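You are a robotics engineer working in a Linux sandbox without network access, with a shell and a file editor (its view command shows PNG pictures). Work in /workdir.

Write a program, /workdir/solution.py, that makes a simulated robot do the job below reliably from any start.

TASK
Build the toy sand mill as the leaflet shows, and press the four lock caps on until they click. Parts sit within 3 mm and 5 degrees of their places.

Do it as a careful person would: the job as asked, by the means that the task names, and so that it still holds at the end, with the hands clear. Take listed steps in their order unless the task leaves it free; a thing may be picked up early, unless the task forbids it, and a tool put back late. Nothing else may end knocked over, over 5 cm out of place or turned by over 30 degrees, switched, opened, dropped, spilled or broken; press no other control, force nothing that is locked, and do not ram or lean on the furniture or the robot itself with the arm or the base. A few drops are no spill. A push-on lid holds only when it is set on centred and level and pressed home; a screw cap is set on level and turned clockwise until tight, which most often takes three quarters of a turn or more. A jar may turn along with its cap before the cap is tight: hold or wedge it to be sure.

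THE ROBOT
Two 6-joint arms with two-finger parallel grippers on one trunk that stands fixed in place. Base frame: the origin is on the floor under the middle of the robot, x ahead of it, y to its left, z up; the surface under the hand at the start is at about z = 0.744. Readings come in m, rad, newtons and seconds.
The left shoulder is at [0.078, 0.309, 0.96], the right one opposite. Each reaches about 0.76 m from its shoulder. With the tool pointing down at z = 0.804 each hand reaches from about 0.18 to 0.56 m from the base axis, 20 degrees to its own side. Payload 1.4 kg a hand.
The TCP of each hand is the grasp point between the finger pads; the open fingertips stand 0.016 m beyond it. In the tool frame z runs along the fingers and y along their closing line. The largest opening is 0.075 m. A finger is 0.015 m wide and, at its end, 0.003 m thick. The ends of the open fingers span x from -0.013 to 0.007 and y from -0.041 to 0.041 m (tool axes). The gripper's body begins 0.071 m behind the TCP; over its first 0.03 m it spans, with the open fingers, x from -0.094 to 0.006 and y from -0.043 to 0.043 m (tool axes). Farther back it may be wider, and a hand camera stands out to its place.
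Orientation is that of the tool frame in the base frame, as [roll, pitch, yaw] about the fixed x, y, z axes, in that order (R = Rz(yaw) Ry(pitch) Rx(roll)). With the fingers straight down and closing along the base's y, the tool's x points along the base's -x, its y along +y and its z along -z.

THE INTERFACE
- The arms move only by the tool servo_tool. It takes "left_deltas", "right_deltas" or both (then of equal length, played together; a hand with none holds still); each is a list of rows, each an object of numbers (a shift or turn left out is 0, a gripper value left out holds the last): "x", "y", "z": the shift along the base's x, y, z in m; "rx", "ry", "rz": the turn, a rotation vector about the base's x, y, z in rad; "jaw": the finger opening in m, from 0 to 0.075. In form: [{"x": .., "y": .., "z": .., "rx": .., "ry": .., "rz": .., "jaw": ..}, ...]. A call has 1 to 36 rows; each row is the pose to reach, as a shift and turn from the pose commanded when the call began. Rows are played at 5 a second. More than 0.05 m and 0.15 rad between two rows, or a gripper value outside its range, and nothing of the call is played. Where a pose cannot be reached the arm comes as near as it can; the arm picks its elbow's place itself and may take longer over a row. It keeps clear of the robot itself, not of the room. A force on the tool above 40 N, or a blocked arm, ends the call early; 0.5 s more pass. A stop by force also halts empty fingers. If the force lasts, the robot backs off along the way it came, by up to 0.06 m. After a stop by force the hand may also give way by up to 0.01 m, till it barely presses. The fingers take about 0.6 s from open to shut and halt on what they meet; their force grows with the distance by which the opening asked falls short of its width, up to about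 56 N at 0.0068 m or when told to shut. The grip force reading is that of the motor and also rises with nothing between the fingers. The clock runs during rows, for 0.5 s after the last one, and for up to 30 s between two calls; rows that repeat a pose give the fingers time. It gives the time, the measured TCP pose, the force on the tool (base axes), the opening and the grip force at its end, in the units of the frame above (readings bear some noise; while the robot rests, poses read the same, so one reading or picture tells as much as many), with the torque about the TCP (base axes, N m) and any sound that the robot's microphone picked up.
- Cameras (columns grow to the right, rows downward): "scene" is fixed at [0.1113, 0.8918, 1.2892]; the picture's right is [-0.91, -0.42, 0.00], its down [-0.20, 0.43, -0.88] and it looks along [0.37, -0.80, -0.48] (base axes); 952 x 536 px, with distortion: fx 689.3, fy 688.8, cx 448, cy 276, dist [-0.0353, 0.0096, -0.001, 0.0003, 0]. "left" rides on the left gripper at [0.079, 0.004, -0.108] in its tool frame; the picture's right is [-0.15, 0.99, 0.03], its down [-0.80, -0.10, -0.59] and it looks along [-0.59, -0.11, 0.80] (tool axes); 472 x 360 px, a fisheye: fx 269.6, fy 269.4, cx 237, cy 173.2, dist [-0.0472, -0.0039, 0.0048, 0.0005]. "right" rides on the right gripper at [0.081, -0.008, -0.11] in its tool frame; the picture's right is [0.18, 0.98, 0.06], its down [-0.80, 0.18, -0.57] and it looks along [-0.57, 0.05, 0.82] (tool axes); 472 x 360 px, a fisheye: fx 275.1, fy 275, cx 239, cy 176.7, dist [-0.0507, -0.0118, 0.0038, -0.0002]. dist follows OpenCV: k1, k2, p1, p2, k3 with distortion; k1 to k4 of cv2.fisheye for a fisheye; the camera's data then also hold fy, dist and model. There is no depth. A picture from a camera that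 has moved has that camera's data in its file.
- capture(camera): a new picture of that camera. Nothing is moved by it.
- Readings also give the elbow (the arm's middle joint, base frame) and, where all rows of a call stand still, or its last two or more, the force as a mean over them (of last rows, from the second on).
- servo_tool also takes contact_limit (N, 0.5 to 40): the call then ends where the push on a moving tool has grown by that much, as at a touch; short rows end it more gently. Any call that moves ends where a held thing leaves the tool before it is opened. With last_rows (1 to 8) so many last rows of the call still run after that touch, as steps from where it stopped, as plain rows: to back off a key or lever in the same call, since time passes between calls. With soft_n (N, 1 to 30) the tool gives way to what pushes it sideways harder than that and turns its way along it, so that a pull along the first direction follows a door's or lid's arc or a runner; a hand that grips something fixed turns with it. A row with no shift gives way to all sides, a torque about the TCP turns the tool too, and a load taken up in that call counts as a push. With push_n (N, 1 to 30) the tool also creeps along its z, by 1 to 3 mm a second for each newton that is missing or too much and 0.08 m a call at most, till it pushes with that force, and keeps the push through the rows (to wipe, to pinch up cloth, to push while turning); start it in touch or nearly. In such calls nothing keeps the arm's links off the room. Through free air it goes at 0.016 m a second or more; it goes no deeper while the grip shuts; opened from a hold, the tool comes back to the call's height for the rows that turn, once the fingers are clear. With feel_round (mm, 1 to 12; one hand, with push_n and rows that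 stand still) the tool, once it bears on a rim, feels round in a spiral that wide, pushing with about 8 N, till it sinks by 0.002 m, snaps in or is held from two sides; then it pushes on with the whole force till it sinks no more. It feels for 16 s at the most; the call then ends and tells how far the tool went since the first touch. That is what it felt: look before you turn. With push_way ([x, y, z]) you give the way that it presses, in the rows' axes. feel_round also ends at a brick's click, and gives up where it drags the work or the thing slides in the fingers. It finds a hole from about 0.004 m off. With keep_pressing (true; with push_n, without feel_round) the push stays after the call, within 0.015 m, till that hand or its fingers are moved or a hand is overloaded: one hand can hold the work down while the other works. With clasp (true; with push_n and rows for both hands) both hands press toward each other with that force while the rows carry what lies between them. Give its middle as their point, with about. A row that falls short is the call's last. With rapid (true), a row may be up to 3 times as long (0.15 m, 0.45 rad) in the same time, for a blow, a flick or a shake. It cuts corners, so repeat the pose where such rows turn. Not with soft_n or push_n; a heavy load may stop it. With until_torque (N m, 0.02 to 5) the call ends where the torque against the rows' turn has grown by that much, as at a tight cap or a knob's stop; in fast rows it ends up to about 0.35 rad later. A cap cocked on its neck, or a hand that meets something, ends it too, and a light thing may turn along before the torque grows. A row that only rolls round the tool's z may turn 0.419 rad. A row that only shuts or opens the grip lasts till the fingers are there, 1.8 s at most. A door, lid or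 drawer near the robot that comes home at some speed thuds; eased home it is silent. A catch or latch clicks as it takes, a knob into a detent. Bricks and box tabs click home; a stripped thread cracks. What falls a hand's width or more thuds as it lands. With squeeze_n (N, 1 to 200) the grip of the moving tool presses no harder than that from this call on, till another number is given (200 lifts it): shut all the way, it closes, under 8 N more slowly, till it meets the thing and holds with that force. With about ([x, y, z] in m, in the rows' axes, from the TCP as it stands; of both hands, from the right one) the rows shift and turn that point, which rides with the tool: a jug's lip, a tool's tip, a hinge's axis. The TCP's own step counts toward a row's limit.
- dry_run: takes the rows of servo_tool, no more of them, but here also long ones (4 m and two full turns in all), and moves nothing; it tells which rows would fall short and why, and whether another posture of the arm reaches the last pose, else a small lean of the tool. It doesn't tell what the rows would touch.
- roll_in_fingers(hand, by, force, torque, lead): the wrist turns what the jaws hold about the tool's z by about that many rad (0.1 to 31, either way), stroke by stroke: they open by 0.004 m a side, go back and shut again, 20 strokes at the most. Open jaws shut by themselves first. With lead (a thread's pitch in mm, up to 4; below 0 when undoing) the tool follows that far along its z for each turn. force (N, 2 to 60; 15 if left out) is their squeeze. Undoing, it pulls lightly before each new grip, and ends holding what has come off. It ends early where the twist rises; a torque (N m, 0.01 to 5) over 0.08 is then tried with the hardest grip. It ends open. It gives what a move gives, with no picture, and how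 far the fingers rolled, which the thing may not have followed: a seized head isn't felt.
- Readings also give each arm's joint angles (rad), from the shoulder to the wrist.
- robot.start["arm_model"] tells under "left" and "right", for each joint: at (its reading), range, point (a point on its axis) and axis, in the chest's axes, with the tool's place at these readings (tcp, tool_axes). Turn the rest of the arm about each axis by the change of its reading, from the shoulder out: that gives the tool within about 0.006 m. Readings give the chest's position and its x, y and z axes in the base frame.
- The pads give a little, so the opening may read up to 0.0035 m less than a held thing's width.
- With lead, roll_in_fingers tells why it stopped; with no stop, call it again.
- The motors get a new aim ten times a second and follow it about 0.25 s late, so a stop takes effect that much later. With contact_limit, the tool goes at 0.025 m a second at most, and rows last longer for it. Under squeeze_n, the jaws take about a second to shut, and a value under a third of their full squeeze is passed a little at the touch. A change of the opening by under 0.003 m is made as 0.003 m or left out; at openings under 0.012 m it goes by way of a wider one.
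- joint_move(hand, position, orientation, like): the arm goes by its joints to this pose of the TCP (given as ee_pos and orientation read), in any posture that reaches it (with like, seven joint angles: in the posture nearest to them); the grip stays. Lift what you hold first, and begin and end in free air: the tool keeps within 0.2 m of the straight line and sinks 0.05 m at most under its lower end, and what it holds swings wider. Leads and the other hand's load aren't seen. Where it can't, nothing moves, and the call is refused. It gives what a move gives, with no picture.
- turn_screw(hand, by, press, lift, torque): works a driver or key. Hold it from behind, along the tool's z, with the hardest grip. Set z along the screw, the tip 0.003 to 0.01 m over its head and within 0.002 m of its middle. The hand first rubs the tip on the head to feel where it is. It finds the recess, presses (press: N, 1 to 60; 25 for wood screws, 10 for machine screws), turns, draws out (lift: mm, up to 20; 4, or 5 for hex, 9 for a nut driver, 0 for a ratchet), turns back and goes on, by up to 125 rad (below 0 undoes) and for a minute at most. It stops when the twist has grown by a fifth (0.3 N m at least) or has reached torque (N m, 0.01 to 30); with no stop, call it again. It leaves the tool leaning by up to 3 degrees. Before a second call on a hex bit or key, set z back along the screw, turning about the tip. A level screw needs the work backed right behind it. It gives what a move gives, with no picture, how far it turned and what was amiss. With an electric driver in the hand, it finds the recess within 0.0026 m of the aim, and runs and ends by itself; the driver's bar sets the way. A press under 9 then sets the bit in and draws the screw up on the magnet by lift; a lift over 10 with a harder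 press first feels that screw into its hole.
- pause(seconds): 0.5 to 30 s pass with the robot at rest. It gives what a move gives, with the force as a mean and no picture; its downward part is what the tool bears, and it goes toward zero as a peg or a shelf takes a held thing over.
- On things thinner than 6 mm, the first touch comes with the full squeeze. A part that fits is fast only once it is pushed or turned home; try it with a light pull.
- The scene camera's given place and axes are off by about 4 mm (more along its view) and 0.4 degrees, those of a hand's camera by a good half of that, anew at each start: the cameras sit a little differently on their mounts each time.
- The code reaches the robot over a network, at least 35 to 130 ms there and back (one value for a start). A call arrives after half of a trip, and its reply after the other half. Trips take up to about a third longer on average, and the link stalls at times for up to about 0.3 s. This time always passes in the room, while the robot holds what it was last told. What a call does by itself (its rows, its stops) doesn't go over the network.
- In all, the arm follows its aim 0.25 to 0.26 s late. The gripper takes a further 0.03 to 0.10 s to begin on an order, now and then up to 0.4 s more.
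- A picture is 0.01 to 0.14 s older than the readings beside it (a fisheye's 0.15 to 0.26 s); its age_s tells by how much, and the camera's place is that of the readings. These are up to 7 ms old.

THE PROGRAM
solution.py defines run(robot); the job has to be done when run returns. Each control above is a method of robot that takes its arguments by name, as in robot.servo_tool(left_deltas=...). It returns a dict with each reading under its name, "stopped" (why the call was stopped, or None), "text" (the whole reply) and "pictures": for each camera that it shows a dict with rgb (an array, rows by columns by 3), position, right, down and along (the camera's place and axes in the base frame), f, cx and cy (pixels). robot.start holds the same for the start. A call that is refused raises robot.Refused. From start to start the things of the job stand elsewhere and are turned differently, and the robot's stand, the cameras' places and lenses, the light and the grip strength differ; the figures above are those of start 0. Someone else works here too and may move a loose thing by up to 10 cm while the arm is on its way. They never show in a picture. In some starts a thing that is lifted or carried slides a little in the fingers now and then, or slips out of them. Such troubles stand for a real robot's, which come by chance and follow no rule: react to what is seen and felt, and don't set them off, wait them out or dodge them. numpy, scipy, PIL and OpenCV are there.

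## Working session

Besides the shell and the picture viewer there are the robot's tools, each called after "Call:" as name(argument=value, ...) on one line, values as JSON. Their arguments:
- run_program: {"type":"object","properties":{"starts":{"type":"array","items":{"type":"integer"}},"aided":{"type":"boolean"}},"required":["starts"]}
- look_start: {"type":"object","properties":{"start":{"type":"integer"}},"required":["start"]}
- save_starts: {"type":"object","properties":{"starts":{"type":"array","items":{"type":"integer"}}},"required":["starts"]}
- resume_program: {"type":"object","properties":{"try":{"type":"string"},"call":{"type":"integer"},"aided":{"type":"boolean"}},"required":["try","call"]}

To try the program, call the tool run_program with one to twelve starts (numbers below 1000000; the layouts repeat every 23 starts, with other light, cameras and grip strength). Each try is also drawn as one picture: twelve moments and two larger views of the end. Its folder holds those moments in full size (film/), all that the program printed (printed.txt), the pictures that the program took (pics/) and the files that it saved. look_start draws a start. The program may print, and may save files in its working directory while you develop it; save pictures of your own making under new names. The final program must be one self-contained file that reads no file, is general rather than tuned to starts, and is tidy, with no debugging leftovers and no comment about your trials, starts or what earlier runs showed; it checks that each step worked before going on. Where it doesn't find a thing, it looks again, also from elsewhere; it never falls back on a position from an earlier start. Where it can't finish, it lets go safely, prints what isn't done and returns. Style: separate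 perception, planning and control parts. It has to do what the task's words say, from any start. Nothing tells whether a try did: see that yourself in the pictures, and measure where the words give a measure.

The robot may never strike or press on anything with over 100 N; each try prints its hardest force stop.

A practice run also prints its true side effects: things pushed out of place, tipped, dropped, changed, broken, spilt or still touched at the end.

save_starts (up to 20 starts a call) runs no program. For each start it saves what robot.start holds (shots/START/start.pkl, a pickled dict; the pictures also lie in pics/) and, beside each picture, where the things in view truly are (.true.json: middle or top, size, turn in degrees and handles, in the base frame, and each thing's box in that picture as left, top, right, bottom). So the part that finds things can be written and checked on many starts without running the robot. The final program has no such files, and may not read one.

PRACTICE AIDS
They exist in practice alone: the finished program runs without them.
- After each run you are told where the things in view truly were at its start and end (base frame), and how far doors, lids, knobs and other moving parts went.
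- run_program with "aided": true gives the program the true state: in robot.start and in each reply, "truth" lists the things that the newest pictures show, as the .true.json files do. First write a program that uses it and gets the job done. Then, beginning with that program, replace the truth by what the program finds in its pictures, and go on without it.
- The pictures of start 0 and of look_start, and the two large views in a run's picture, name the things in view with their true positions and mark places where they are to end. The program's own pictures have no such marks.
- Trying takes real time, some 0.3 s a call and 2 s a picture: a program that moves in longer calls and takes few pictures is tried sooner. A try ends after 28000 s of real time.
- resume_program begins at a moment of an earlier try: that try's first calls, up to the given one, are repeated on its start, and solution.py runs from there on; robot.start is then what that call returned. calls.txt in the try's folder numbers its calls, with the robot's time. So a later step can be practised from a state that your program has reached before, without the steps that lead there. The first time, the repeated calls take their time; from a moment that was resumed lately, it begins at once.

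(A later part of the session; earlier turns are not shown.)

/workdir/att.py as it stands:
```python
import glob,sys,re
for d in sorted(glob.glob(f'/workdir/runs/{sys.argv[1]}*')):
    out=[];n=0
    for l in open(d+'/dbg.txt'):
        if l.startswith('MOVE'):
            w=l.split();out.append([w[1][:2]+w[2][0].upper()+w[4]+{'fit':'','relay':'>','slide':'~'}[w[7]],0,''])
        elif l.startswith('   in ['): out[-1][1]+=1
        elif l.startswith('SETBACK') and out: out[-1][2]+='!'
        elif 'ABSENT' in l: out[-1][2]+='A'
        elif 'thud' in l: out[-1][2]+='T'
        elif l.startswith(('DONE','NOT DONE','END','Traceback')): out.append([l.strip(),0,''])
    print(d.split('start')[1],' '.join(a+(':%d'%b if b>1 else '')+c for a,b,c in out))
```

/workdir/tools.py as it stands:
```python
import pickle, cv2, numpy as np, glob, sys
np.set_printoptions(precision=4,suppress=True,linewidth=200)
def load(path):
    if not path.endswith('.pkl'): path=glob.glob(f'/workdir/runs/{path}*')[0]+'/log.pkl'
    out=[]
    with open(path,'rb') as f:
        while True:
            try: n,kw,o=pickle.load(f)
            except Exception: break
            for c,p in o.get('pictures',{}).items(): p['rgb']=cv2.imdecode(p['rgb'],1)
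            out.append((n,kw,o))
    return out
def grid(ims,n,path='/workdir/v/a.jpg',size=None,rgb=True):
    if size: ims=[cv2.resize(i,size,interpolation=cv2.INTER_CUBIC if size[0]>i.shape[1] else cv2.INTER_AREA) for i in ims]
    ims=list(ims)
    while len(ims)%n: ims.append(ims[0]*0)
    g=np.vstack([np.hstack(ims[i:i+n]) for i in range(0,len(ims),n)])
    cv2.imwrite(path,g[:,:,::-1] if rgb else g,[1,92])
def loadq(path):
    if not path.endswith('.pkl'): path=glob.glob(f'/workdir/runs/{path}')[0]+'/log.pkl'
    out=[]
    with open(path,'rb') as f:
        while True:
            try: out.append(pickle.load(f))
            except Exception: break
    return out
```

Call:
run_program(starts=[0,1,2,3,4,6,7,9], aided=true)

```text
start 0: the program ran to its end; ended at 474 s after 170 calls; force stops 0; side effects: none; picture: runs/016_start0/film.png
truly, at the start (base frame, m): mill base middle [0.445, 0.115, 0.756], turned 86.0 degrees; short side frame middle [0.636, 0.216, 0.778], turned -39.0 degrees; short side frame middle [0.557, 0.429, 0.778], turned -177.0 degrees; big paddle wheel middle [0.702, -0.279, 0.778], turned 176.0 degrees; tall side frame middle [0.481, 0.292, 0.793], turned -94.0 degrees; tall side frame middle [0.552, 0.32, 0.793], turned -105.0 degrees; small paddle wheel middle [0.325, 0.208, 0.769], turned 13.0 degrees; top deck middle [0.515, -0.144, 0.755], turned -50.0 degrees; sand hopper middle [0.347, 0.348, 0.771], turned 26.0 degrees; hopper sieve middle [0.485, -0.26, 0.755], turned -42.0 degrees; lock cap middle [0.365, -0.206, 0.752], turned 38.0 degrees; lock cap middle [0.385, -0.132, 0.752], turned -153.0 degrees; lock cap middle [0.603, -0.322, 0.752], turned 87.0 degrees; lock cap middle [0.347, 0.054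, 0.752], turned 90.0 degrees
truly, at the end (base frame, m): mill base middle [0.445, 0.115, 0.756], turned 86.0 degrees; short side frame middle [0.456, 0.146, 0.765], turned -88.0 degrees; short side frame middle [0.41, 0.117, 0.79], turned 85.0 degrees; big paddle wheel middle [0.702, -0.279, 0.778], turned 176.0 degrees; tall side frame middle [0.481, 0.292, 0.793], turned -94.0 degrees; tall side frame middle [0.552, 0.32, 0.793], turned -105.0 degrees; small paddle wheel middle [0.325, 0.208, 0.769], turned 13.0 degrees; top deck middle [0.515, -0.144, 0.755], turned -50.0 degrees; sand hopper middle [0.347, 0.348, 0.771], turned 26.0 degrees; hopper sieve middle [0.485, -0.26, 0.755], turned -42.0 degrees; lock cap middle [0.365, -0.206, 0.752], turned 38.0 degrees; lock cap middle [0.385, -0.132, 0.752], turned -153.0 degrees; lock cap middle [0.603, -0.322, 0.752], turned 87.0 degrees; lock cap middle [0.347, 0.054, 0.752], turned 90.0 degrees
Setback: forced drop
Setback: no way is seen to fit a short side frame
Setback: no way is seen to fit a short side frame
Setback: no way is seen to fit a short side frame
Setback: no way is seen to fit a short side frame
Setback: no way is seen to fit a short side frame
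Setback: no way is seen to fit a short side frame
Setback: no way is seen to fit a short side frame
Setback: no way is seen to fit a short side frame
Setback: no way is seen to fit a short side frame
Not fitted: short side frame, big paddle wheel, tall side frame, tall side frame, small paddle wheel, top deck, lock cap, lock cap, lock cap, lock cap, sand hopper, hopper sieve

start 1: the program ran to its end; ended at 618 s after 252 calls; force stops 0; side effects: none; picture: runs/016_start1/film.png
truly, at the start (base frame, m): mill base middle [0.482, -0.018, 0.75], turned 172.0 degrees; short side frame middle [0.517, 0.129, 0.772], turned -113.0 degrees; short side frame middle [0.581, 0.14, 0.772], turned -97.0 degrees; big paddle wheel middle [0.64, -0.13, 0.772], turned 72.0 degrees; tall side frame middle [0.492, 0.388, 0.787], turned -108.0 degrees; tall side frame middle [0.458, 0.2, 0.787], turned -56.0 degrees; small paddle wheel middle [0.702, 0.321, 0.763], turned 114.0 degrees; top deck middle [0.399, -0.439, 0.749], turned -56.0 degrees; sand hopper middle [0.713, -0.493, 0.765], turned -105.0 degrees; hopper sieve middle [0.407, -0.312, 0.75], turned 137.0 degrees; lock cap middle [0.356, -0.277, 0.746], turned -159.0 degrees; lock cap middle [0.533, -0.157, 0.746], turned -63.0 degrees; lock cap middle [0.512, -0.434, 0.746], turned -87.0 degrees; lock cap middle [0.546, -0.294, 0.746], turned -46.0 degrees
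truly, at the end (base frame, m): mill base middle [0.482, -0.019, 0.75], turned 172.0 degrees; short side frame middle [0.477, -0.054, 0.784], turned 172.0 degrees; short side frame middle [0.487, 0.017, 0.784], turned -8.0 degrees; big paddle wheel middle [0.464, -0.016, 0.804], turned 80.0 degrees; tall side frame middle [0.492, 0.388, 0.787], turned -108.0 degrees; tall side frame middle [0.458, 0.2, 0.787], turned -56.0 degrees; small paddle wheel middle [0.702, 0.321, 0.763], turned 114.0 degrees; top deck middle [0.399, -0.439, 0.749], turned -56.0 degrees; sand hopper middle [0.713, -0.493, 0.765], turned -105.0 degrees; hopper sieve middle [0.407, -0.312, 0.75], turned 137.0 degrees; lock cap middle [0.356, -0.277, 0.746], turned -159.0 degrees; lock cap middle [0.533, -0.157, 0.746], turned -63.0 degrees; lock cap middle [0.512, -0.434, 0.746], turned -87.0 degrees; lock cap middle [0.546, -0.294, 0.746], turned -46.0 degrees
Setback: forced drop
Setback: forced drop
Setback: no way is seen to fit a big paddle wheel
Setback: no way is seen to fit a big paddle wheel
Setback: no way is seen to fit a big paddle wheel
Setback: no way is seen to fit a big paddle wheel
Setback: no way is seen to fit a big paddle wheel
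Setback: no way is seen to fit a big paddle wheel
Setback: no way is seen to fit a big paddle wheel
Setback: no way is seen to fit a big paddle wheel
Setback: no way is seen to fit a big paddle wheel
Not fitted: big paddle wheel, tall side frame, tall side frame, small paddle wheel, top deck, lock cap, lock cap, lock cap, lock cap, sand hopper, hopper sieve

start 2: the program ran to its end; ended at 506 s after 170 calls; force stops 0; side effects: none; picture: runs/016_start2/film.png
truly, at the start (base frame, m): mill base middle [0.564, 0.124, 0.748], turned -64.0 degrees; short side frame middle [0.552, 0.365, 0.771], turned 81.0 degrees; short side frame middle [0.658, 0.406, 0.771], turned -107.0 degrees; big paddle wheel middle [0.331, -0.16, 0.771], turned -75.0 degrees; tall side frame middle [0.473, 0.367, 0.785], turned -59.0 degrees; tall side frame middle [0.304, 0.343, 0.785], turned 52.0 degrees; small paddle wheel middle [0.387, 0.201, 0.762], turned -14.0 degrees; top deck middle [0.529, -0.191, 0.747], turned 130.0 degrees; sand hopper middle [0.41, 0.482, 0.763], turned 97.0 degrees; hopper sieve middle [0.364, -0.026, 0.747], turned 163.0 degrees; lock cap middle [0.666, -0.074, 0.744], turned -110.0 degrees; lock cap middle [0.521, -0.096, 0.744], turned -17.0 degrees; lock cap middle [0.394, 0.033, 0.744], turned -109.0 degrees; lock cap middle [0.369, 0.069, 0.744], turned 83.0 degrees
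truly, at the end (base frame, m): mill base middle [0.564, 0.124, 0.748], turned -64.0 degrees; short side frame middle [0.533, 0.108, 0.783], turned -65.0 degrees; short side frame middle [0.615, 0.206, 0.751], turned -68.0 degrees; big paddle wheel middle [0.331, -0.16, 0.771], turned -75.0 degrees; tall side frame middle [0.473, 0.367, 0.785], turned -59.0 degrees; tall side frame middle [0.304, 0.343, 0.785], turned 52.0 degrees; small paddle wheel middle [0.387, 0.201, 0.762], turned -14.0 degrees; top deck middle [0.529, -0.191, 0.747], turned 130.0 degrees; sand hopper middle [0.41, 0.482, 0.763], turned 97.0 degrees; hopper sieve middle [0.364, -0.026, 0.747], turned 163.0 degrees; lock cap middle [0.666, -0.074, 0.744], turned -110.0 degrees; lock cap middle [0.521, -0.096, 0.744], turned -17.0 degrees; lock cap middle [0.394, 0.033, 0.744], turned -109.0 degrees; lock cap middle [0.369, 0.069, 0.744], turned 83.0 degrees
Setback: forced drop
Setback: no way is seen to fit a short side frame
Setback: no way is seen to fit a short side frame
Setback: no way is seen to fit a short side frame
Setback: no way is seen to fit a short side frame
Setback: no way is seen to fit a short side frame
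Setback: no way is seen to fit a short side frame
Setback: no way is seen to fit a short side frame
Setback: no way is seen to fit a short side frame
Setback: no way is seen to fit a short side frame
Not fitted: short side frame, big paddle wheel, tall side frame, tall side frame, small paddle wheel, top deck, lock cap, lock cap, lock cap, lock cap, sand hopper, hopper sieve

start 3: the program ran to its end; ended at 1469 s after 676 calls; force stops 0; side effects: none; picture: runs/016_start3/film.png
truly, at the start (base frame, m): mill base middle [0.451, 0.073, 0.758], turned -79.0 degrees; short side frame middle [0.595, 0.223, 0.781], turned 10.0 degrees; short side frame middle [0.472, 0.27, 0.781], turned -94.0 degrees; big paddle wheel middle [0.36, -0.291, 0.78], turned 81.0 degrees; tall side frame middle [0.434, 0.299, 0.795], turned -98.0 degrees; tall side frame middle [0.498, 0.503, 0.795], turned -172.0 degrees; small paddle wheel middle [0.488, -0.335, 0.771], turned -164.0 degrees; top deck middle [0.487, -0.114, 0.756], turned -45.0 degrees; sand hopper middle [0.336, 0.256, 0.773], turned 23.0 degrees; hopper sieve middle [0.303, -0.1, 0.757], turned 22.0 degrees; lock cap middle [0.255, 0.098, 0.754], turned 51.0 degrees; lock cap middle [0.301, -0.227, 0.754], turned 147.0 degrees; lock cap middle [0.286, 0.007, 0.754], turned -34.0 degrees; lock cap middle [0.268, -0.284, 0.754], turned 4.0 degrees
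truly, at the end (base frame, m): mill base middle [0.452, 0.073, 0.758], turned -79.0 degrees; short side frame middle [0.417, 0.067, 0.792], turned -79.0 degrees; short side frame middle [0.487, 0.08, 0.792], turned -79.0 degrees; big paddle wheel middle [0.453, 0.074, 0.799], turned 100.0 degrees; tall side frame middle [0.487, 0.08, 0.864], turned 101.0 degrees; tall side frame middle [0.418, 0.067, 0.864], turned 101.0 degrees; small paddle wheel middle [0.453, 0.074, 0.867], turned 101.0 degrees; top deck middle [0.453, 0.074, 0.909], turned -79.0 degrees; sand hopper middle [0.336, 0.256, 0.773], turned 23.0 degrees; hopper sieve middle [0.303, -0.1, 0.757], turned 22.0 degrees; lock cap middle [0.48, 0.119, 0.913], turned 175.0 degrees; lock cap middle [0.486, -0.008, 0.765], turned 136.0 degrees; lock cap middle [0.425, 0.029, 0.913], turned -22.0 degrees; lock cap middle [0.494, 0.042, 0.913], turned 89.0 degrees
Setback: forced drop
Setback: forced drop
Setback: forced drop
Setback: the lock cap isn't where it was
Setback: the lock cap isn't where it was
Setback: the lock cap has moved
Setback: the lock cap isn't where it was
Setback: the lock cap has moved
Setback: the fingers don't get to the lock cap
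Setback: the fingers don't get to the lock cap
Setback: the lock cap isn't where it was
Setback: the lock cap isn't where it was
Setback: no way is seen to fit a lock cap
Setback: no way is seen to fit a lock cap
Setback: no way is seen to fit a lock cap
Setback: no way is seen to fit a lock cap
Setback: no way is seen to fit a lock cap
Setback: no way is seen to fit a lock cap
Setback: no way is seen to fit a lock cap
Setback: no way is seen to fit a lock cap
Setback: no way is seen to fit a lock cap
Setback: no way is seen to fit a lock cap
Not fitted: lock cap, sand hopper, hopper sieve

start 4: the program ran to its end; ended at 1762 s after 1009 calls; force stops 0; side effects: none; picture: runs/016_start4/film.png
truly, at the start (base frame, m): mill base middle [0.535, 0.224, 0.762], turned -175.0 degrees; short side frame middle [0.531, 0.437, 0.784], turned -56.0 degrees; short side frame middle [0.281, 0.247, 0.784], turned -21.0 degrees; big paddle wheel middle [0.232, 0.501, 0.784], turned -25.0 degrees; tall side frame middle [0.452, 0.602, 0.798], turned 90.0 degrees; tall side frame middle [0.315, 0.463, 0.798], turned -58.0 degrees; small paddle wheel middle [0.42, 0.488, 0.775], turned -66.0 degrees; top deck middle [0.616, -0.013, 0.76], turned 137.0 degrees; sand hopper middle [0.266, -0.141, 0.776], turned -131.0 degrees; hopper sieve middle [0.398, 0.013, 0.761], turned -65.0 degrees; lock cap middle [0.435, -0.272, 0.758], turned -35.0 degrees; lock cap middle [0.358, 0.175, 0.758], turned 102.0 degrees; lock cap middle [0.279, -0.031, 0.758], turned 144.0 degrees; lock cap middle [0.346, 0.112, 0.758], turned 16.0 degrees
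truly, at the end (base frame, m): mill base middle [0.536, 0.223, 0.762], turned -175.0 degrees; short side frame middle [0.533, 0.257, 0.795], turned 5.0 degrees; short side frame middle [0.539, 0.189, 0.795], turned 5.0 degrees; big paddle wheel middle [0.536, 0.223, 0.802], turned 4.0 degrees; tall side frame middle [0.534, 0.257, 0.865], turned 5.0 degrees; tall side frame middle [0.539, 0.189, 0.865], turned -175.0 degrees; small paddle wheel middle [0.537, 0.222, 0.867], turned -176.0 degrees; top deck middle [0.537, 0.223, 0.908], turned -175.0 degrees; sand hopper middle [0.266, -0.141, 0.776], turned -131.0 degrees; hopper sieve middle [0.398, 0.013, 0.761], turned -65.0 degrees; lock cap middle [0.577, 0.193, 0.912], turned 31.0 degrees; lock cap middle [0.496, 0.254, 0.912], turned 174.0 degrees; lock cap middle [0.501, 0.186, 0.912], turned 46.0 degrees
Setback: forced drop
Setback: forced drop
Setback: the lock cap doesn't go in
Setback: the lock cap doesn't go in
Setback: forced drop
Setback: the lock cap doesn't go in
Setback: the lock cap doesn't go in
Setback: forced drop
Setback: the lock cap isn't where it was
Setback: no way is seen to fit a lock cap
Setback: no way is seen to fit a lock cap
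Setback: no way is seen to fit a lock cap
Setback: no way is seen to fit a lock cap
Setback: no way is seen to fit a lock cap
Setback: no way is seen to fit a lock cap
Setback: no way is seen to fit a lock cap
Setback: no way is seen to fit a lock cap
Setback: no way is seen to fit a lock cap
Setback: no way is seen to fit a lock cap
Not fitted: lock cap, sand hopper, hopper sieve

start 6: the program ran to its end; ended at 768 s after 409 calls; force stops 0; side effects: none; picture: runs/016_start6/film.png
truly, at the start (base frame, m): mill base middle [0.379, 0.051, 0.762], turned -69.0 degrees; short side frame middle [0.526, 0.27, 0.784], turned 114.0 degrees; short side frame middle [0.441, 0.329, 0.784], turned -109.0 degrees; big paddle wheel middle [0.229, 0.439, 0.784], turned 34.0 degrees; tall side frame middle [0.567, 0.419, 0.799], turned 38.0 degrees; tall side frame middle [0.38, 0.272, 0.799], turned 106.0 degrees; small paddle wheel middle [0.246, 0.329, 0.775], turned 99.0 degrees; top deck middle [0.556, 0.006, 0.76], turned 17.0 degrees; sand hopper middle [0.334, -0.116, 0.777], turned 128.0 degrees; hopper sieve middle [0.361, -0.354, 0.761], turned 140.0 degrees; lock cap middle [0.421, -0.087, 0.758], turned -34.0 degrees; lock cap middle [0.405, -0.159, 0.758], turned -109.0 degrees; lock cap middle [0.246, -0.083, 0.758], turned 165.0 degrees; lock cap middle [0.265, 0.014, 0.758], turned 178.0 degrees; leaflet middle [0.731, 0.15, 0.882], turned -85.0 degrees
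truly, at the end (base frame, m): mill base middle [0.378, 0.051, 0.762], turned -69.0 degrees; short side frame middle [0.346, 0.038, 0.796], turned 112.0 degrees; short side frame middle [0.411, 0.064, 0.796], turned 112.0 degrees; big paddle wheel middle [0.379, 0.05, 0.803], turned -68.0 degrees; tall side frame middle [0.346, 0.038, 0.867], turned -68.0 degrees; tall side frame middle [0.411, 0.064, 0.867], turned 112.0 degrees; small paddle wheel middle [0.38, 0.052, 0.87], turned -68.0 degrees; top deck middle [0.379, 0.052, 0.912], turned 112.0 degrees; sand hopper middle [0.379, 0.051, 0.936], turned 150.0 degrees; hopper sieve middle [0.379, 0.052, 0.968], turned -111.0 degrees; lock cap middle [0.36, 0.002, 0.916], turned -49.0 degrees; lock cap middle [0.426, 0.028, 0.916], turned -88.0 degrees; lock cap middle [0.331, 0.074, 0.916], turned 164.0 degrees; lock cap middle [0.396, 0.1, 0.916], turned -88.0 degrees
Setback: forced drop
Setback: forced drop
The sand mill is built, and all four caps clicked.

start 7: the program ran to its end; ended at 303 s after 146 calls; force stops 0; side effects: none; picture: runs/016_start7/film.png
truly, at the start (base frame, m): mill base middle [0.444, 0.314, 0.759], turned 161.0 degrees; short side frame middle [0.273, 0.261, 0.78], turned 122.0 degrees; short side frame middle [0.292, 0.773, 0.78], turned 163.0 degrees; big paddle wheel middle [0.411, 0.675, 0.78], turned -86.0 degrees; tall side frame middle [0.427, 0.547, 0.794], turned -88.0 degrees; tall side frame middle [0.536, 0.519, 0.794], turned -84.0 degrees; small paddle wheel middle [0.293, 0.499, 0.771], turned -139.0 degrees; top deck middle [0.579, 0.14, 0.757], turned -123.0 degrees; sand hopper middle [0.504, -0.026, 0.773], turned 154.0 degrees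; hopper sieve middle [0.357, -0.174, 0.758], turned 83.0 degrees; lock cap middle [0.296, 0.158, 0.754], turned -130.0 degrees; lock cap middle [0.426, -0.054, 0.754], turned -96.0 degrees; lock cap middle [0.616, 0.015, 0.754], turned -8.0 degrees; lock cap middle [0.313, 0.057, 0.754], turned 99.0 degrees
truly, at the end (base frame, m): mill base middle [0.444, 0.314, 0.759], turned 161.0 degrees; short side frame middle [0.433, 0.282, 0.791], turned 161.0 degrees; short side frame middle [0.534, 0.441, 0.756], turned -3.0 degrees; big paddle wheel middle [0.411, 0.675, 0.78], turned -86.0 degrees; tall side frame middle [0.427, 0.547, 0.794], turned -88.0 degrees; tall side frame middle [0.536, 0.519, 0.794], turned -81.0 degrees; small paddle wheel middle [0.293, 0.499, 0.771], turned -139.0 degrees; top deck middle [0.579, 0.14, 0.757], turned -123.0 degrees; sand hopper middle [0.504, -0.026, 0.773], turned 154.0 degrees; hopper sieve middle [0.357, -0.174, 0.758], turned 83.0 degrees; lock cap middle [0.296, 0.158, 0.754], turned -130.0 degrees; lock cap middle [0.426, -0.054, 0.754], turned -96.0 degrees; lock cap middle [0.616, 0.015, 0.754], turned -8.0 degrees; lock cap middle [0.313, 0.057, 0.754], turned 99.0 degrees
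Setback: forced drop
Setback: no way is seen to fit a short side frame
Setback: no way is seen to fit a short side frame
Setback: no way is seen to fit a short side frame
Setback: no way is seen to fit a short side frame
Setback: no way is seen to fit a short side frame
Setback: no way is seen to fit a short side frame
Setback: no way is seen to fit a short side frame
Setback: no way is seen to fit a short side frame
Setback: no way is seen to fit a short side frame
Not fitted: short side frame, big paddle wheel, tall side frame, tall side frame, small paddle wheel, top deck, lock cap, lock cap, lock cap, lock cap, sand hopper, hopper sieve

start 9: the program ran to its end; ended at 1431 s after 710 calls; force stops 0; side effects: none; picture: runs/016_start9/film.png
truly, at the start (base frame, m): mill base middle [0.503, 0.052, 0.753], turned 11.0 degrees; short side frame middle [0.649, 0.346, 0.775], turned 77.0 degrees; short side frame middle [0.316, 0.229, 0.775], turned -105.0 degrees; big paddle wheel middle [0.363, -0.165, 0.774], turned 160.0 degrees; tall side frame middle [0.473, 0.321, 0.789], turned -89.0 degrees; tall side frame middle [0.6, 0.386, 0.789], turned 62.0 degrees; small paddle wheel middle [0.548, 0.579, 0.766], turned -178.0 degrees; top deck middle [0.57, -0.244, 0.751], turned -114.0 degrees; sand hopper middle [0.362, 0.531, 0.767], turned 175.0 degrees; hopper sieve middle [0.659, -0.032, 0.752], turned 72.0 degrees; lock cap middle [0.322, -0.264, 0.749], turned 164.0 degrees; lock cap middle [0.483, -0.135, 0.749], turned 13.0 degrees; lock cap middle [0.3, -0.026, 0.749], turned 9.0 degrees; lock cap middle [0.569, -0.158, 0.749], turned 37.0 degrees
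truly, at the end (base frame, m): mill base middle [0.509, 0.054, 0.753], turned 11.0 degrees; short side frame middle [0.516, 0.021, 0.786], turned 11.0 degrees; short side frame middle [0.503, 0.088, 0.786], turned -169.0 degrees; big paddle wheel middle [0.51, 0.055, 0.792], turned -169.0 degrees; tall side frame middle [0.516, 0.021, 0.855], turned -169.0 degrees; tall side frame middle [0.503, 0.088, 0.855], turned 12.0 degrees; small paddle wheel middle [0.509, 0.055, 0.858], turned -169.0 degrees; top deck middle [0.51, 0.054, 0.899], turned -169.0 degrees; sand hopper middle [0.51, 0.054, 0.922], turned 130.0 degrees; hopper sieve middle [0.51, 0.054, 0.953], turned 83.0 degrees; lock cap middle [0.54, 0.095, 0.902], turned -178.0 degrees; lock cap middle [0.466, 0.08, 0.902], turned -104.0 degrees; lock cap middle [0.554, 0.028, 0.902], turned -11.0 degrees; lock cap middle [0.479, 0.013, 0.902], turned 62.0 degrees
Setback: forced drop
Setback: stopped in row 14 (right hand): the held thing left the tool; the commanded pose is now the measured one
Setback: forced drop
Setback: forced drop
Setback: forced drop
Setback: the lock cap has moved
Setback: stopped in row 27 (right hand): the held thing left the tool; the commanded pose is now the measured one
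The sand mill is built, and all four caps clicked.
```

```bash
cd /workdir; python3 att.py 016; for s in 0 1 2 7; do echo == $s; grep -A14 "FORCED" runs/016_start$s/dbg.txt | grep -v settle | cut -c1-150 | tail -15; done; cat g.py
```

```text
0 shL20 shL30!!!!!!!!!!! NOT DONE ['short side frame', 'big paddle wheel', 'tall side frame', 'tall side frame', 'small paddle wheel', 'top deck', 'lock cap', 'lock cap', 'lock cap', 'lock cap', 'sand hopper', 'hopper sieve'] [] END wall 369 cpu 80
1 shL30 shL30!! shL-37> shL30 biR45> biR20!!!!!!!!!!! NOT DONE ['big paddle wheel', 'tall side frame', 'tall side frame', 'small paddle wheel', 'top deck', 'lock cap', 'lock cap', 'lock cap', 'lock cap', 'sand hopper', 'hopper sieve'] [] END wall 484 cpu 92
2 shL10 shL38!!!!!!!!!!! NOT DONE ['short side frame', 'big paddle wheel', 'tall side frame', 'tall side frame', 'small paddle wheel', 'top deck', 'lock cap', 'lock cap', 'lock cap', 'lock cap', 'sand hopper', 'hopper sieve'] [] END wall 394 cpu 96
3 shL20 shL20 biR30 taL20 taL20 smR20>T!! smL50> smL10:2 deR30 caL20 caL30T!! caL30!! caL38 caR30>! caR10>! caL10>! caL0>! caL30> caL10> caR10>! caL-12>! caR-12>! caL0>! caR50>! caR-22> caL30!!!!!!!!!! NOT DONE ['lock cap', 'sand hopper', 'hopper sieve'] [] END wall 1186 cpu 127
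4 shL20 shL10 biL10 taL20 taL20 smL20T!! smL20 deL38:4 caL20 caL20 caL30T!! caL30:6! caL29> caL30:6! caL30>T!! caL38:6! caL40:6! caL38>T!! caR20> caL0~! caL30!!!!!!!!!! NOT DONE ['lock cap', 'sand hopper', 'hopper sieve'] [] END wall 1833 cpu 198
6 shL20 shL10 biL10!! biL10 taL20 taL20 smL20 deL30 caL20T!! caR20 caR20 caL20 caL30 hoL20 siR30 DONE [] [] END wall 762 cpu 58
7 shL10 shL20T!!!!!!!!!!! NOT DONE ['short side frame', 'big paddle wheel', 'tall side frame', 'tall side frame', 'small paddle wheel', 'top deck', 'lock cap', 'lock cap', 'lock cap', 'lock cap', 'sand hopper', 'hopper sieve'] [] END wall 261 cpu 38
9 shL20 shL30 biL30:2 taL20T!! taL20 taL45> taL20 smL20 deR38T! deR38 caL30T!! caL30T!! caL38T!! caL38 caL38 caR30! caR30 caR50> caR45>! caR-30> caR-30> caR38 hoL30 siR45 DONE [] [] END wall 1256 cpu 116
== 0
SETBACK FORCED DROP [485.7 158.4 842.8]
SETBACK forced drop
      regain short
      pic 28 left base 128/0.97 short 68/0.00 short 89/0.95
      pic 29 scene base 72/0.99 short 32/0.00 short 43/0.98
      regain short
      pic 30 left base 138/0.88 short 88/0.00 short 106/0.72
      pic 31 scene base 78/1.00 short 51/0.00 short 55/0.98
   INSPECT gone ['short'] [('short', array([0.3, 0.1, 0.2]))]
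      pic 32 left short 0/0.00
      pic 33 scene short 0/0.00
      pic 34 left short 0/0.00
      pic 35 scene short 0/0.00
   examined short [479.9 109.  745.1] False [479.9 109.  745.3] 1.0
      pic 36 left 
== 1
SETBACK FORCED DROP [482.3 -43.1 913.9]
SETBACK forced drop
      pic 60 right big 0/0.00
      pic 61 scene big 0/0.00
      pic 62 right big 0/0.00
      pic 63 scene big 0/0.00
   examined big [489.4 -45.6 773.8] False [489.4 -45.6 773.8] 1.0
      pic 64 right 
      pic 65 right 
      pic 66 right 
      pic 67 left 
      pic 68 left 
      pic 69 left 
      pic 70 left 
      pic 71 left 
== 2
SETBACK FORCED DROP [618.5 259.8 844.8]
SETBACK forced drop
      pic 28 left short 0/0.00
      pic 29 scene short 0/0.00
      pic 30 left short 0/0.00
      pic 31 scene short 0/0.00
   examined short [620.4 219.5 737.2] False [620.4 219.5 737.2] 1.0
      pic 32 left 
      pic 33 left 
      pic 34 right 
      pic 35 right 
      pic 36 right 
      pic 37 right 
      pic 38 left 
      pic 39 left 
== 7
SETBACK FORCED DROP [428.4 532.8 916.5]
SETBACK forced drop
      pic 32 left short 65/0.98
      pic 33 scene short 41/0.93
      pic 34 left short 123/0.93
      pic 35 scene short 41/0.92
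   examined short [467.  524.4 745. ] True [537.  477.3 754.8] -0.0
      pic 36 left short 91/0.98
      pic 37 scene short 41/0.92
      pic 38 left short 115/0.94
      pic 39 scene short 41/0.92
   examined short [537.  477.3 754.8] True [536.6 476.7 755. ] -0.0
SETBACK no way is seen to fit a short side frame
      pic 40 left short 90/0.99
      pic 41 scene short 41/0.92
from tools import *
d=glob.glob(f'/workdir/runs/{sys.argv[1]}')[0];ims=[cv2.imread(f'{d}/o/{int(n):03d}.jpg') for n in sys.argv[2:]]
n=len(ims);grid(ims,min(n,2 if n<=4 else 3 if n<=9 else 4),size=(944,720) if n<=2 else (755,576) if n<=4 else (590,450) if n<=9 else (472,360),rgb=False)
```

```bash
cd /workdir; cat > gm.py <<'E'
from tools import *
ims=[cv2.imread(f'/workdir/runs/{a.split(":")[0]}/o/{int(n):03d}.jpg') for a in sys.argv[1:] for n in a.split(':')[1].split(',')]
n=len(ims);grid(ims,min(n,2 if n<=4 else 3 if n<=9 else 4),size=(944,720) if n<=2 else (755,576) if n<=4 else (590,450) if n<=9 else (472,360),rgb=False)
E
python3 gm.py 016_start0:32,34 016_start1:60,62 016_start2:28,30 016_start7:36,38,39
```

```text
(no output)
```

View /workdir/v/a.jpg

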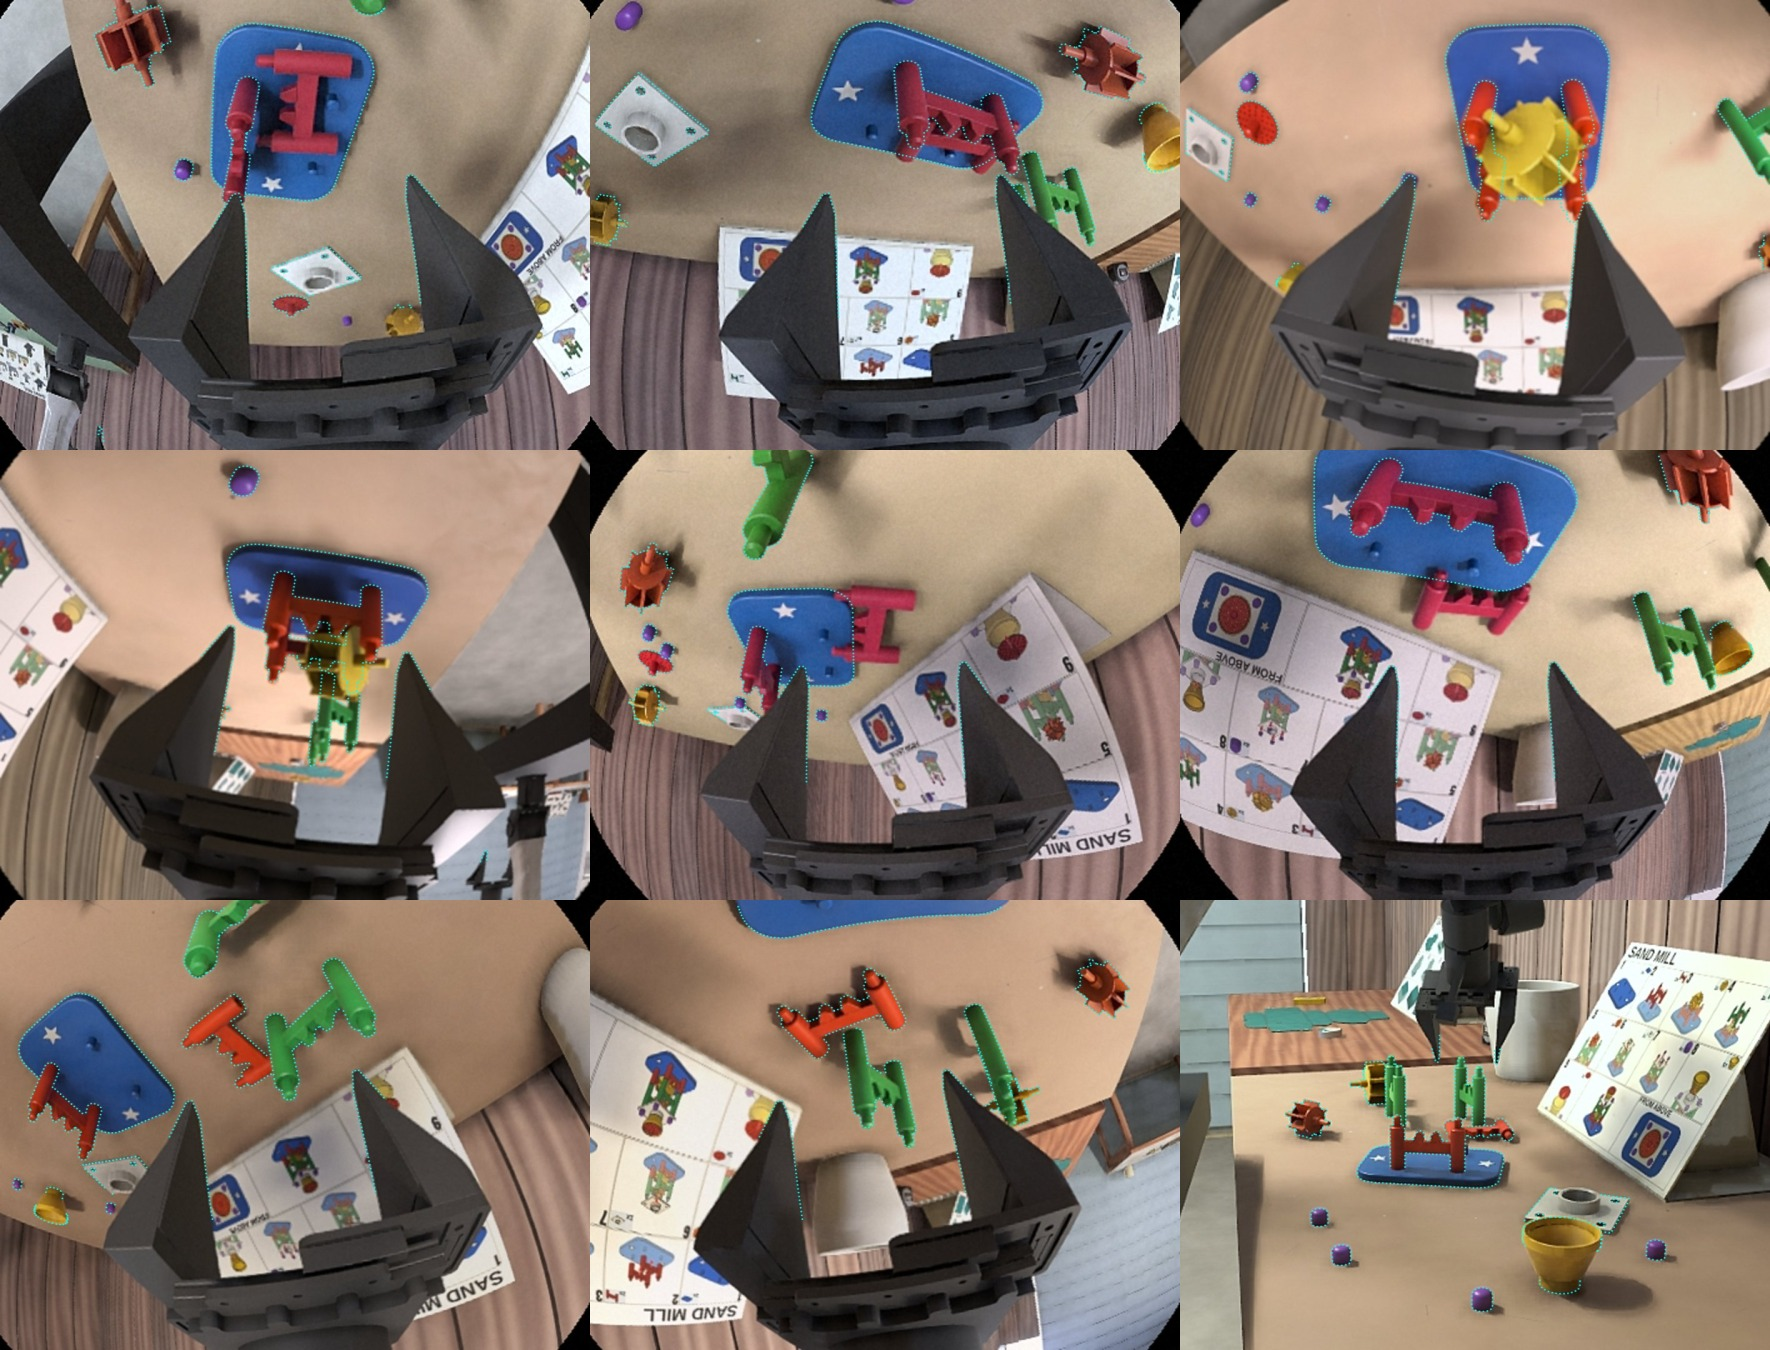

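```bash
cd /workdir; cat src/c_vision.py
```

```text
# ======================================================================================
# Perception: pictures, colours and edges
# ======================================================================================

PAINT = {"base": "blue", "short": "red", "sieve": "red", "small": "orange", "tall": "green", "big": "yellow",
         "hopper": "yellow", "cap": "purple", "deck": "white"}
# Range of hue in degrees, usual chroma, and usual chroma distance from the table top.
COLOURS = {"blue": (195, 246, (-0.41, -0.33), 0.75), "red": (-25, 26, (0.68, 0.08), 0.48),
           "orange": (0, 37, (0.6, 0.22), 0.38), "yellow": (27, 66, (0.47, 0.49), 0.38),
           "green": (80, 160, (-0.19, 0.45), 0.48), "purple": (250, 325, (0.06, -0.42), 0.58)}
USUAL_TABLE = np.array([0.2, 0.16])


def chroma(rgb):
    """Hue and saturation as a point in the plane."""
    r, g, b = rgb[..., 0], rgb[..., 1], rgb[..., 2]
    top = np.maximum(np.maximum(r, g), b) + 6
    return np.stack([(r - (g + b) / 2) / top, (g - b) * 0.866 / top], -1)


def likeness(colours, paint, table):
    """How much chroma values look like a paint rather than like the table, from 0 to 1."""
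    if paint == "white":
        way = unit(np.array([0.04, 0.03]) - table)
        near = np.clip((0.24 - np.linalg.norm(colours - (table + 0.18 * way), axis=-1)) / 0.08, 0, 1)
        return near * np.clip(((colours - table) @ way - 0.05) / 0.06, 0, 1)
    low, high, usual, contrast = COLOURS[paint]
    hue = np.degrees(np.arctan2(colours[..., 1], colours[..., 0]))
    inside = (high - low) / 2 - np.abs(wrap(hue - (low + high) / 2, 360))
    strength = (colours - table) @ unit(usual - table) / contrast
    return np.clip(0.5 + inside / 8, 0, 1) * np.clip((strength - 0.3) / 0.4, 0, 1)


class Picture:
    """A picture, its lens, and the arms' postures when it was taken."""

    def __init__(self, name, data, postures):
        self.name, self.postures = name, dict(postures)
        self.rgb = np.ascontiguousarray(data["rgb"])
        self.height, self.width = self.rgb.shape[:2]
        self.focal = np.array([data["f"], data.get("fy", data["f"])], float)
        self.middle = np.array([data["cx"], data["cy"]], float)
        self.dist = np.array(data.get("dist", np.zeros(5)), float)
        self.fisheye = data.get("model") == "fisheye"
        u, _, vt = np.linalg.svd(np.array([data["right"], data["down"], data["along"]], float).T)
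        self.stated = self.camera = pose(data["position"], u @ vt)
        self.table = USUAL_TABLE
        self.matches = {}

    def project(self, points):
        k = self.dist
        if self.fisheye:
            r = np.hypot(points[:, 0], points[:, 1]) + 1e-12
            angle = np.arctan2(r, points[:, 2])
            a = np.minimum(angle, 1.3) ** 2
            flat = points[:, :2] * (angle * (1 + a * (k[0] + a * (k[1] + a * (k[2] + a * k[3])))) / r)[:, None]
        else:
            x, y = (points[:, :2] / np.maximum(points[:, 2:], 1e-3)).T
            a = np.minimum(x * x + y * y, 1.5)
            gain = 1 + a * (k[0] + a * (k[1] + a * k[4]))
            flat = np.c_[x * gain + 2 * k[2] * x * y + k[3] * (a + 2 * x * x),
                         y * gain + k[2] * (a + 2 * y * y) + 2 * k[3] * x * y]
        return flat * self.focal + self.middle

    def rays(self, pixels):
        flat = (np.asarray(pixels, float) - self.middle) / self.focal
        k = self.dist
        if self.fisheye:
            r = np.hypot(flat[:, 0], flat[:, 1]) + 1e-12
            angle = r
            for _ in range(6):
                a = np.minimum(angle, 1.3) ** 2
                angle = r / (1 + a * (k[0] + a * (k[1] + a * (k[2] + a * k[3]))))
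            return np.c_[flat * (np.sin(angle) / r)[:, None], np.cos(angle)]
        guess = np.c_[flat, np.ones(len(flat))]
        for _ in range(4):
            guess[:, :2] += flat - (self.project(guess) - self.middle) / self.focal
        return unit(guess)

    def locate(self, points):
        """Pixels of points in the room."""
        return self.project(apply(inverse(self.camera), points))

    def inside(self, pixels, margin=3):
        u, v = pixels[..., 0], pixels[..., 1]
        ok = (u > margin) & (v > margin) & (u < self.width - 1 - margin) & (v < self.height - 1 - margin)
        if self.fisheye:
            ok &= np.hypot(u - self.middle[0], v - self.middle[1]) < 0.94 * self.focal[0] - margin
        return ok

    def sample(self, pixels):
        return cv2.remap(self.rgb, pixels.astype(np.float32), None, cv2.INTER_LINEAR,
                         borderMode=cv2.BORDER_REPLICATE).astype(np.float32)

    def table_tint(self, spot):
        """The chroma of the table top around a spot on it, or None if too little of it shows."""
        pixels = self.locate(spot + level(np.vstack([circle(r, 60) for r in np.arange(0.08, 0.22, 0.015)]), 0))
        rgb = self.sample(pixels[None])[0][self.inside(pixels)]
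        colours = chroma(rgb)
        plausible = (np.linalg.norm(colours - USUAL_TABLE, axis=1) < 0.19) & (rgb.max(1) > 100)
        return np.median(colours[plausible], 0) if plausible.sum() > 60 else None


def shown(pictures, part):
    """True or False where pictures tell whether a part is where it is believed to be, else None.
    Parts of the mill hide each other, so for them one good view is enough."""
    counts, shares = np.array([picture.matches.get(part, (0, 0.0)) for picture in pictures]).T
    if part.built and np.any((counts >= 15) & (shares >= 0.55)):
        return True
    return None if counts.sum() < 10 else bool(counts @ shares >= 0.55 * counts.sum())


def landmarks(picture):
    """The share of the standing parts' edges that a picture matches, and how many separate things match."""
    matches = [(part, count, share) for part, (count, share) in picture.matches.items() if part.holder not in HANDS]
    total = sum(count for _, count, _ in matches)
    things = {part.holder or part for part, count, share in matches if count >= 10 and share > 0.6}
    return sum(count * share for _, count, share in matches) / total if total >= 30 else 1.0, len(things)


def first_hits(bodies, rays):
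    """Index of and distance to the nearest body on each ray. A body is (kind, pose in the camera, scale)."""
    def cone(to, radius):
        reach = to @ to - radius ** 2
        return math.sqrt(reach) if reach > 0 else -np.inf

    which, depth = np.full(len(rays), -1), np.full(len(rays), np.inf)
    for index, (kind, T, scale) in enumerate(bodies):
        shape = SHAPES[kind]
        eye = -T[:3, :3].T @ T[:3, 3] / scale
        near = np.flatnonzero(rays @ (T[:3, :3] @ (shape.centre - eye)) > cone(shape.centre - eye, shape.radius))
        if not len(near):
            continue
        local = rays[near] @ T[:3, :3]
        for piece in shape.pieces:
            some = np.flatnonzero(local @ (piece.centre - eye) > cone(piece.centre - eye, piece.radius))
            if not len(some):
                continue
            height = piece.planes[:, :3] @ eye + piece.planes[:, 3]
            front = height > 0
            if not front.any():
                continue
            nearness = (piece.planes[:, :3] / -height[:, None]) @ local[some].T
            enter, leave = nearness[front].min(0), nearness[~front].max(0)
            hit = (enter > 0) & (enter >= leave)
            rows, distance = near[some[hit]], scale / enter[hit]
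            closer = distance < depth[rows]
            which[rows[closer]], depth[rows[closer]] = index, distance[closer]
    return which, depth


def loops(shape, eye):
    """The closed outlines of a shape as seen from a point, each with its wall's depth if it is a mark, else -1."""
    for piece in shape.pieces:
        if piece.edged:
            way = piece.centre - eye
            way /= math.sqrt(way @ way)
            side = skew(way)[:, 2 if abs(way[2]) < 0.9 else 0]
            seen = (piece.corners - eye) @ np.array([side, skew(way) @ side, way]).T
            if seen[:, 2].min() > 0.005:
                flat = (seen[:, :2] / seen[:, 2:]).astype(np.float32)
                yield piece.corners[cv2.convexHull(flat, clockwise=False, returnPoints=False)[:, 0]], -1
    yield from (mark for mark in shape.marks if eye[2] > mark[0][0, 2])


class Outline:
    """Points on the visible outlines of some bodies, each with its outward direction in the picture."""

    def __init__(self, picture, bodies, wanted, spacing=3.0):
        rows = [(np.zeros(0, int), np.zeros(0)) + (np.zeros((0, 3)),) * 4]
        for index in wanted:
            kind, T, scale = bodies[index]
            for local, ahead, wall in self.trace(picture, SHAPES[kind], T, scale, spacing):
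                rows.append((np.full(len(local), index), np.full(len(local), wall), local,
                             *(apply(T, p * scale) for p in (local, ahead, local - max(wall, 0) / 2 * EZ))))
        self.body, wall, self.local, self.point, ahead, below = (np.concatenate(c) for c in zip(*rows))
        self.pixel, self.is_mark = picture.project(self.point), wall >= 0
        along = unit(picture.project(ahead) - self.pixel)
        self.normal = np.c_[along[:, 1], -along[:, 0]]
        # Where a mark's wall shows, the light decides whether its top or its foot makes the edge.
        self.vague = np.maximum(((picture.project(below) - self.pixel) * self.normal).sum(1), 0)
        walled = self.vague > 0
        self.local[walled, 2] -= wall[walled] / 2
        self.point[walled], self.pixel[walled] = below[walled], picture.project(below[walled])
        self.keep(picture.inside(self.pixel, 4) & (self.point[:, 2] > 0.01))
        self.keep(self.visible(picture, bodies))

    @staticmethod
    def trace(picture, shape, T, scale, spacing):
        centre = apply(T, shape.centre * scale)
        size = 1.2 * shape.radius / np.linalg.norm(centre) * picture.focal[0]
        if not picture.inside(picture.project(centre[None]), -size)[0]:
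            return
        eye = -T[:3, :3].T @ T[:3, 3] / scale
        for loop, wall in loops(shape, eye):
            loop = np.concatenate([loop, loop[:1]])
            length = np.linalg.norm(np.diff(unit(loop - eye), axis=0), axis=1) * picture.focal[0] + 1e-9
            ends = np.cumsum(length)
            count = max(int(ends[-1] / spacing), 4)
            at = (np.arange(count) + 0.5) * ends[-1] / count
            k = np.searchsorted(ends, at)
            pace = (loop[k + 1] - loop[k]) / length[k, None]
            local = loop[k + 1] - pace * (ends[k] - at)[:, None]
            yield local, local + 0.05 * pace, wall

    def visible(self, picture, bodies):
        """Which points are neither hidden nor in front of something of the same colour."""
        offsets = np.array([-3.0, -0.8, 1.0, 3.0])
        probes = self.pixel + self.normal * offsets[:, None, None]
        which, depth = (a.reshape(4, -1) for a in first_hits(bodies, picture.rays(probes.reshape(-1, 2))))
        paints = np.array([PAINT.get(b[0], "dark").replace("orange", "red") for b in bodies] + [""])
        distance = np.linalg.norm(self.point, axis=1)
        own = (which[1] == self.body) & ((which[0] == self.body) | (depth[0] > distance))
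        clear = ((paints[which[2:]] != paints[self.body]) & (depth[2:] > distance - 0.006)).all(0)
        on_face = (depth > distance - 0.002 - 4 * np.abs(offsets[:, None]) * distance / picture.focal[0]).all(0)
        on_tip = (paints[self.body] != "dark") | (self.local[:, 2] > np.where(self.local[:, 0] < -0.01, -0.02, -0.008))
        return own & on_tip & np.where(self.is_mark, on_face, clear)

    def keep(self, mask):
        for name, value in list(vars(self).items()):
            setattr(self, name, value[mask])

    def profiles(self, picture, offsets):
        spots = self.pixel[:, None] + self.normal[:, None] * offsets[..., None]
        along = np.c_[-self.normal[:, 1], self.normal[:, 0]][:, None] * 0.6
        return (picture.sample(spots + along) + picture.sample(spots - along)) / 2

    def seek(self, picture, bodies, reach):
        """Find each point's edge within its reach (pixels): its weight, and the plane of sight that holds it."""
        self.weight, self.plane = np.zeros(0), np.zeros((0, 3))
        if not len(self.body):
            return
        paints = np.array([PAINT.get(b[0], "dark") for b in bodies])[self.body]
        rough, clearness = self.colour_step(picture, paints, reach + self.vague)
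        found, steepness = self.steepest(picture, rough, (paints != "dark") & (paints != "white"))
        edge = self.pixel + self.normal * found[:, None]
        self.weight = np.clip((clearness - 0.2) / 0.3, 0, 1) * np.clip(steepness / 6, 0, 1) * picture.inside(edge)
        beside = edge + np.c_[-self.normal[:, 1], self.normal[:, 0]] * 0.5
        self.plane = unit(np.cross(picture.rays(beside), picture.rays(edge)))
        self.plane *= picture.focal[0] / np.linalg.norm(self.point, axis=1, keepdims=True)

    def colour_step(self, picture, paints, reach):
        """Where along each normal the body's colour ends, and how clearly."""
        half = int(math.ceil(reach.max()))
        offsets = np.arange(-half - 3.0, half + 4.0)
        rgb = self.profiles(picture, offsets[None])
        like = np.zeros(rgb.shape[:2])
        for paint in np.unique(paints):
            some = rgb[paints == paint]
            if paint == "dark":
                light = some.max(2)
                value = np.clip(1.5 - (light - np.minimum(light.min(1, keepdims=True), 100)) / 35, 0, 1)
            else:
                value = likeness(chroma(some), paint, picture.table)
            if paint == "white":
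                light = np.log(some.min(2) + 8)
                brightest = ndimage.maximum_filter1d(light * (value > 0.5), 9, axis=1)
                value *= np.clip(1.15 + (light - brightest) / 0.35, 0, 1)
            like[paints == paint] = value
        steps = ndimage.correlate1d(like, np.array([1, 1, 1, 0, -1, -1, -1]) / 3, axis=1)[:, 3:-3]
        share = offsets[3:-3] / reach[:, None]
        best = (steps * (1 - 0.5 * share ** 2) - 9 * (np.abs(share) > 1)).argmax(1)
        return offsets[3:-3][best], steps[np.arange(len(best)), best]

    def steepest(self, picture, rough, coloured):
        """The edge to a fraction of a pixel. On coloured bodies, mere shading counts for little."""
        offsets = np.arange(-8, 9) * 0.5
        rgb = self.profiles(picture, rough[:, None] + offsets)
        own = rgb[:, 2:5].mean(1)
        change, shade = rgb[:, -5:-2].mean(1) - own, unit(own)
        change -= 0.75 * coloured[:, None] * shade * (change * shade).sum(1, keepdims=True)
        signal = np.einsum("nkc,nc->nk", rgb, unit(change))
        slope = signal[:, 2:] - signal[:, :-2]
        window = slope[:, 3:-3].argmax(1)[:, None] + np.arange(7)
        slope = np.take_along_axis(slope, window, 1)
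        mass = np.maximum(slope - 0.4 * slope[:, 3:4], 0) + 1e-6
        return rough + (mass * offsets[1:-1][window]).sum(1) / mass.sum(1), slope[:, 3]

    def equations(self, index, T, scale, swell, spread):
        """One body's residuals in pixels, their slopes by its twist, scale and swell, their weights for a robust
        fit with this spread, and how well each point is matched."""
        own = self.body == index
        arm = self.local[own] @ T[:3, :3].T
        point, plane = arm * scale + T[:3, 3], self.plane[own]
        slopes = np.c_[plane, np.cross(point, plane), (plane * arm).sum(1), np.ones(len(point))]
        residual, vague = (plane * point).sum(1) + swell, self.vague[own]
        weight = self.weight[own] / (spread ** 2 + residual ** 2 + (3 * vague) ** 2)
        return residual, slopes, weight, self.weight[own] * (np.abs(residual) < 2.2 * spread + vague)

    def common_shift(self, picture, bodies, reach):
        """Take as the edges the one shift of the whole picture that puts the outlines best on their colours."""
        paints = np.array([PAINT.get(b[0], "dark") for b in bodies])[self.body]
        colours = chroma(cv2.blur(picture.rgb, (5, 5)).astype(np.float32))
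        steps = np.arange(-reach, reach + 1, 2.5)
        shifts = np.stack(np.meshgrid(steps, steps), -1).reshape(-1, 1, 2)
        score = -4 * (shifts[:, 0] ** 2).sum(1) / reach ** 2
        for paint in set(paints) & set(COLOURS):
            like = likeness(colours, paint, picture.table).astype(np.float32)
            for sign in (1, -1):
                spots = (self.pixel - sign * 3.5 * self.normal)[paints == paint] + shifts
                score += sign * cv2.remap(like, spots.astype(np.float32), None, cv2.INTER_NEAREST,
                                          borderMode=cv2.BORDER_REPLICATE).sum(1)
        self.pixel = self.pixel + shifts[score.argmax()] * (paints != "dark")[:, None]
```

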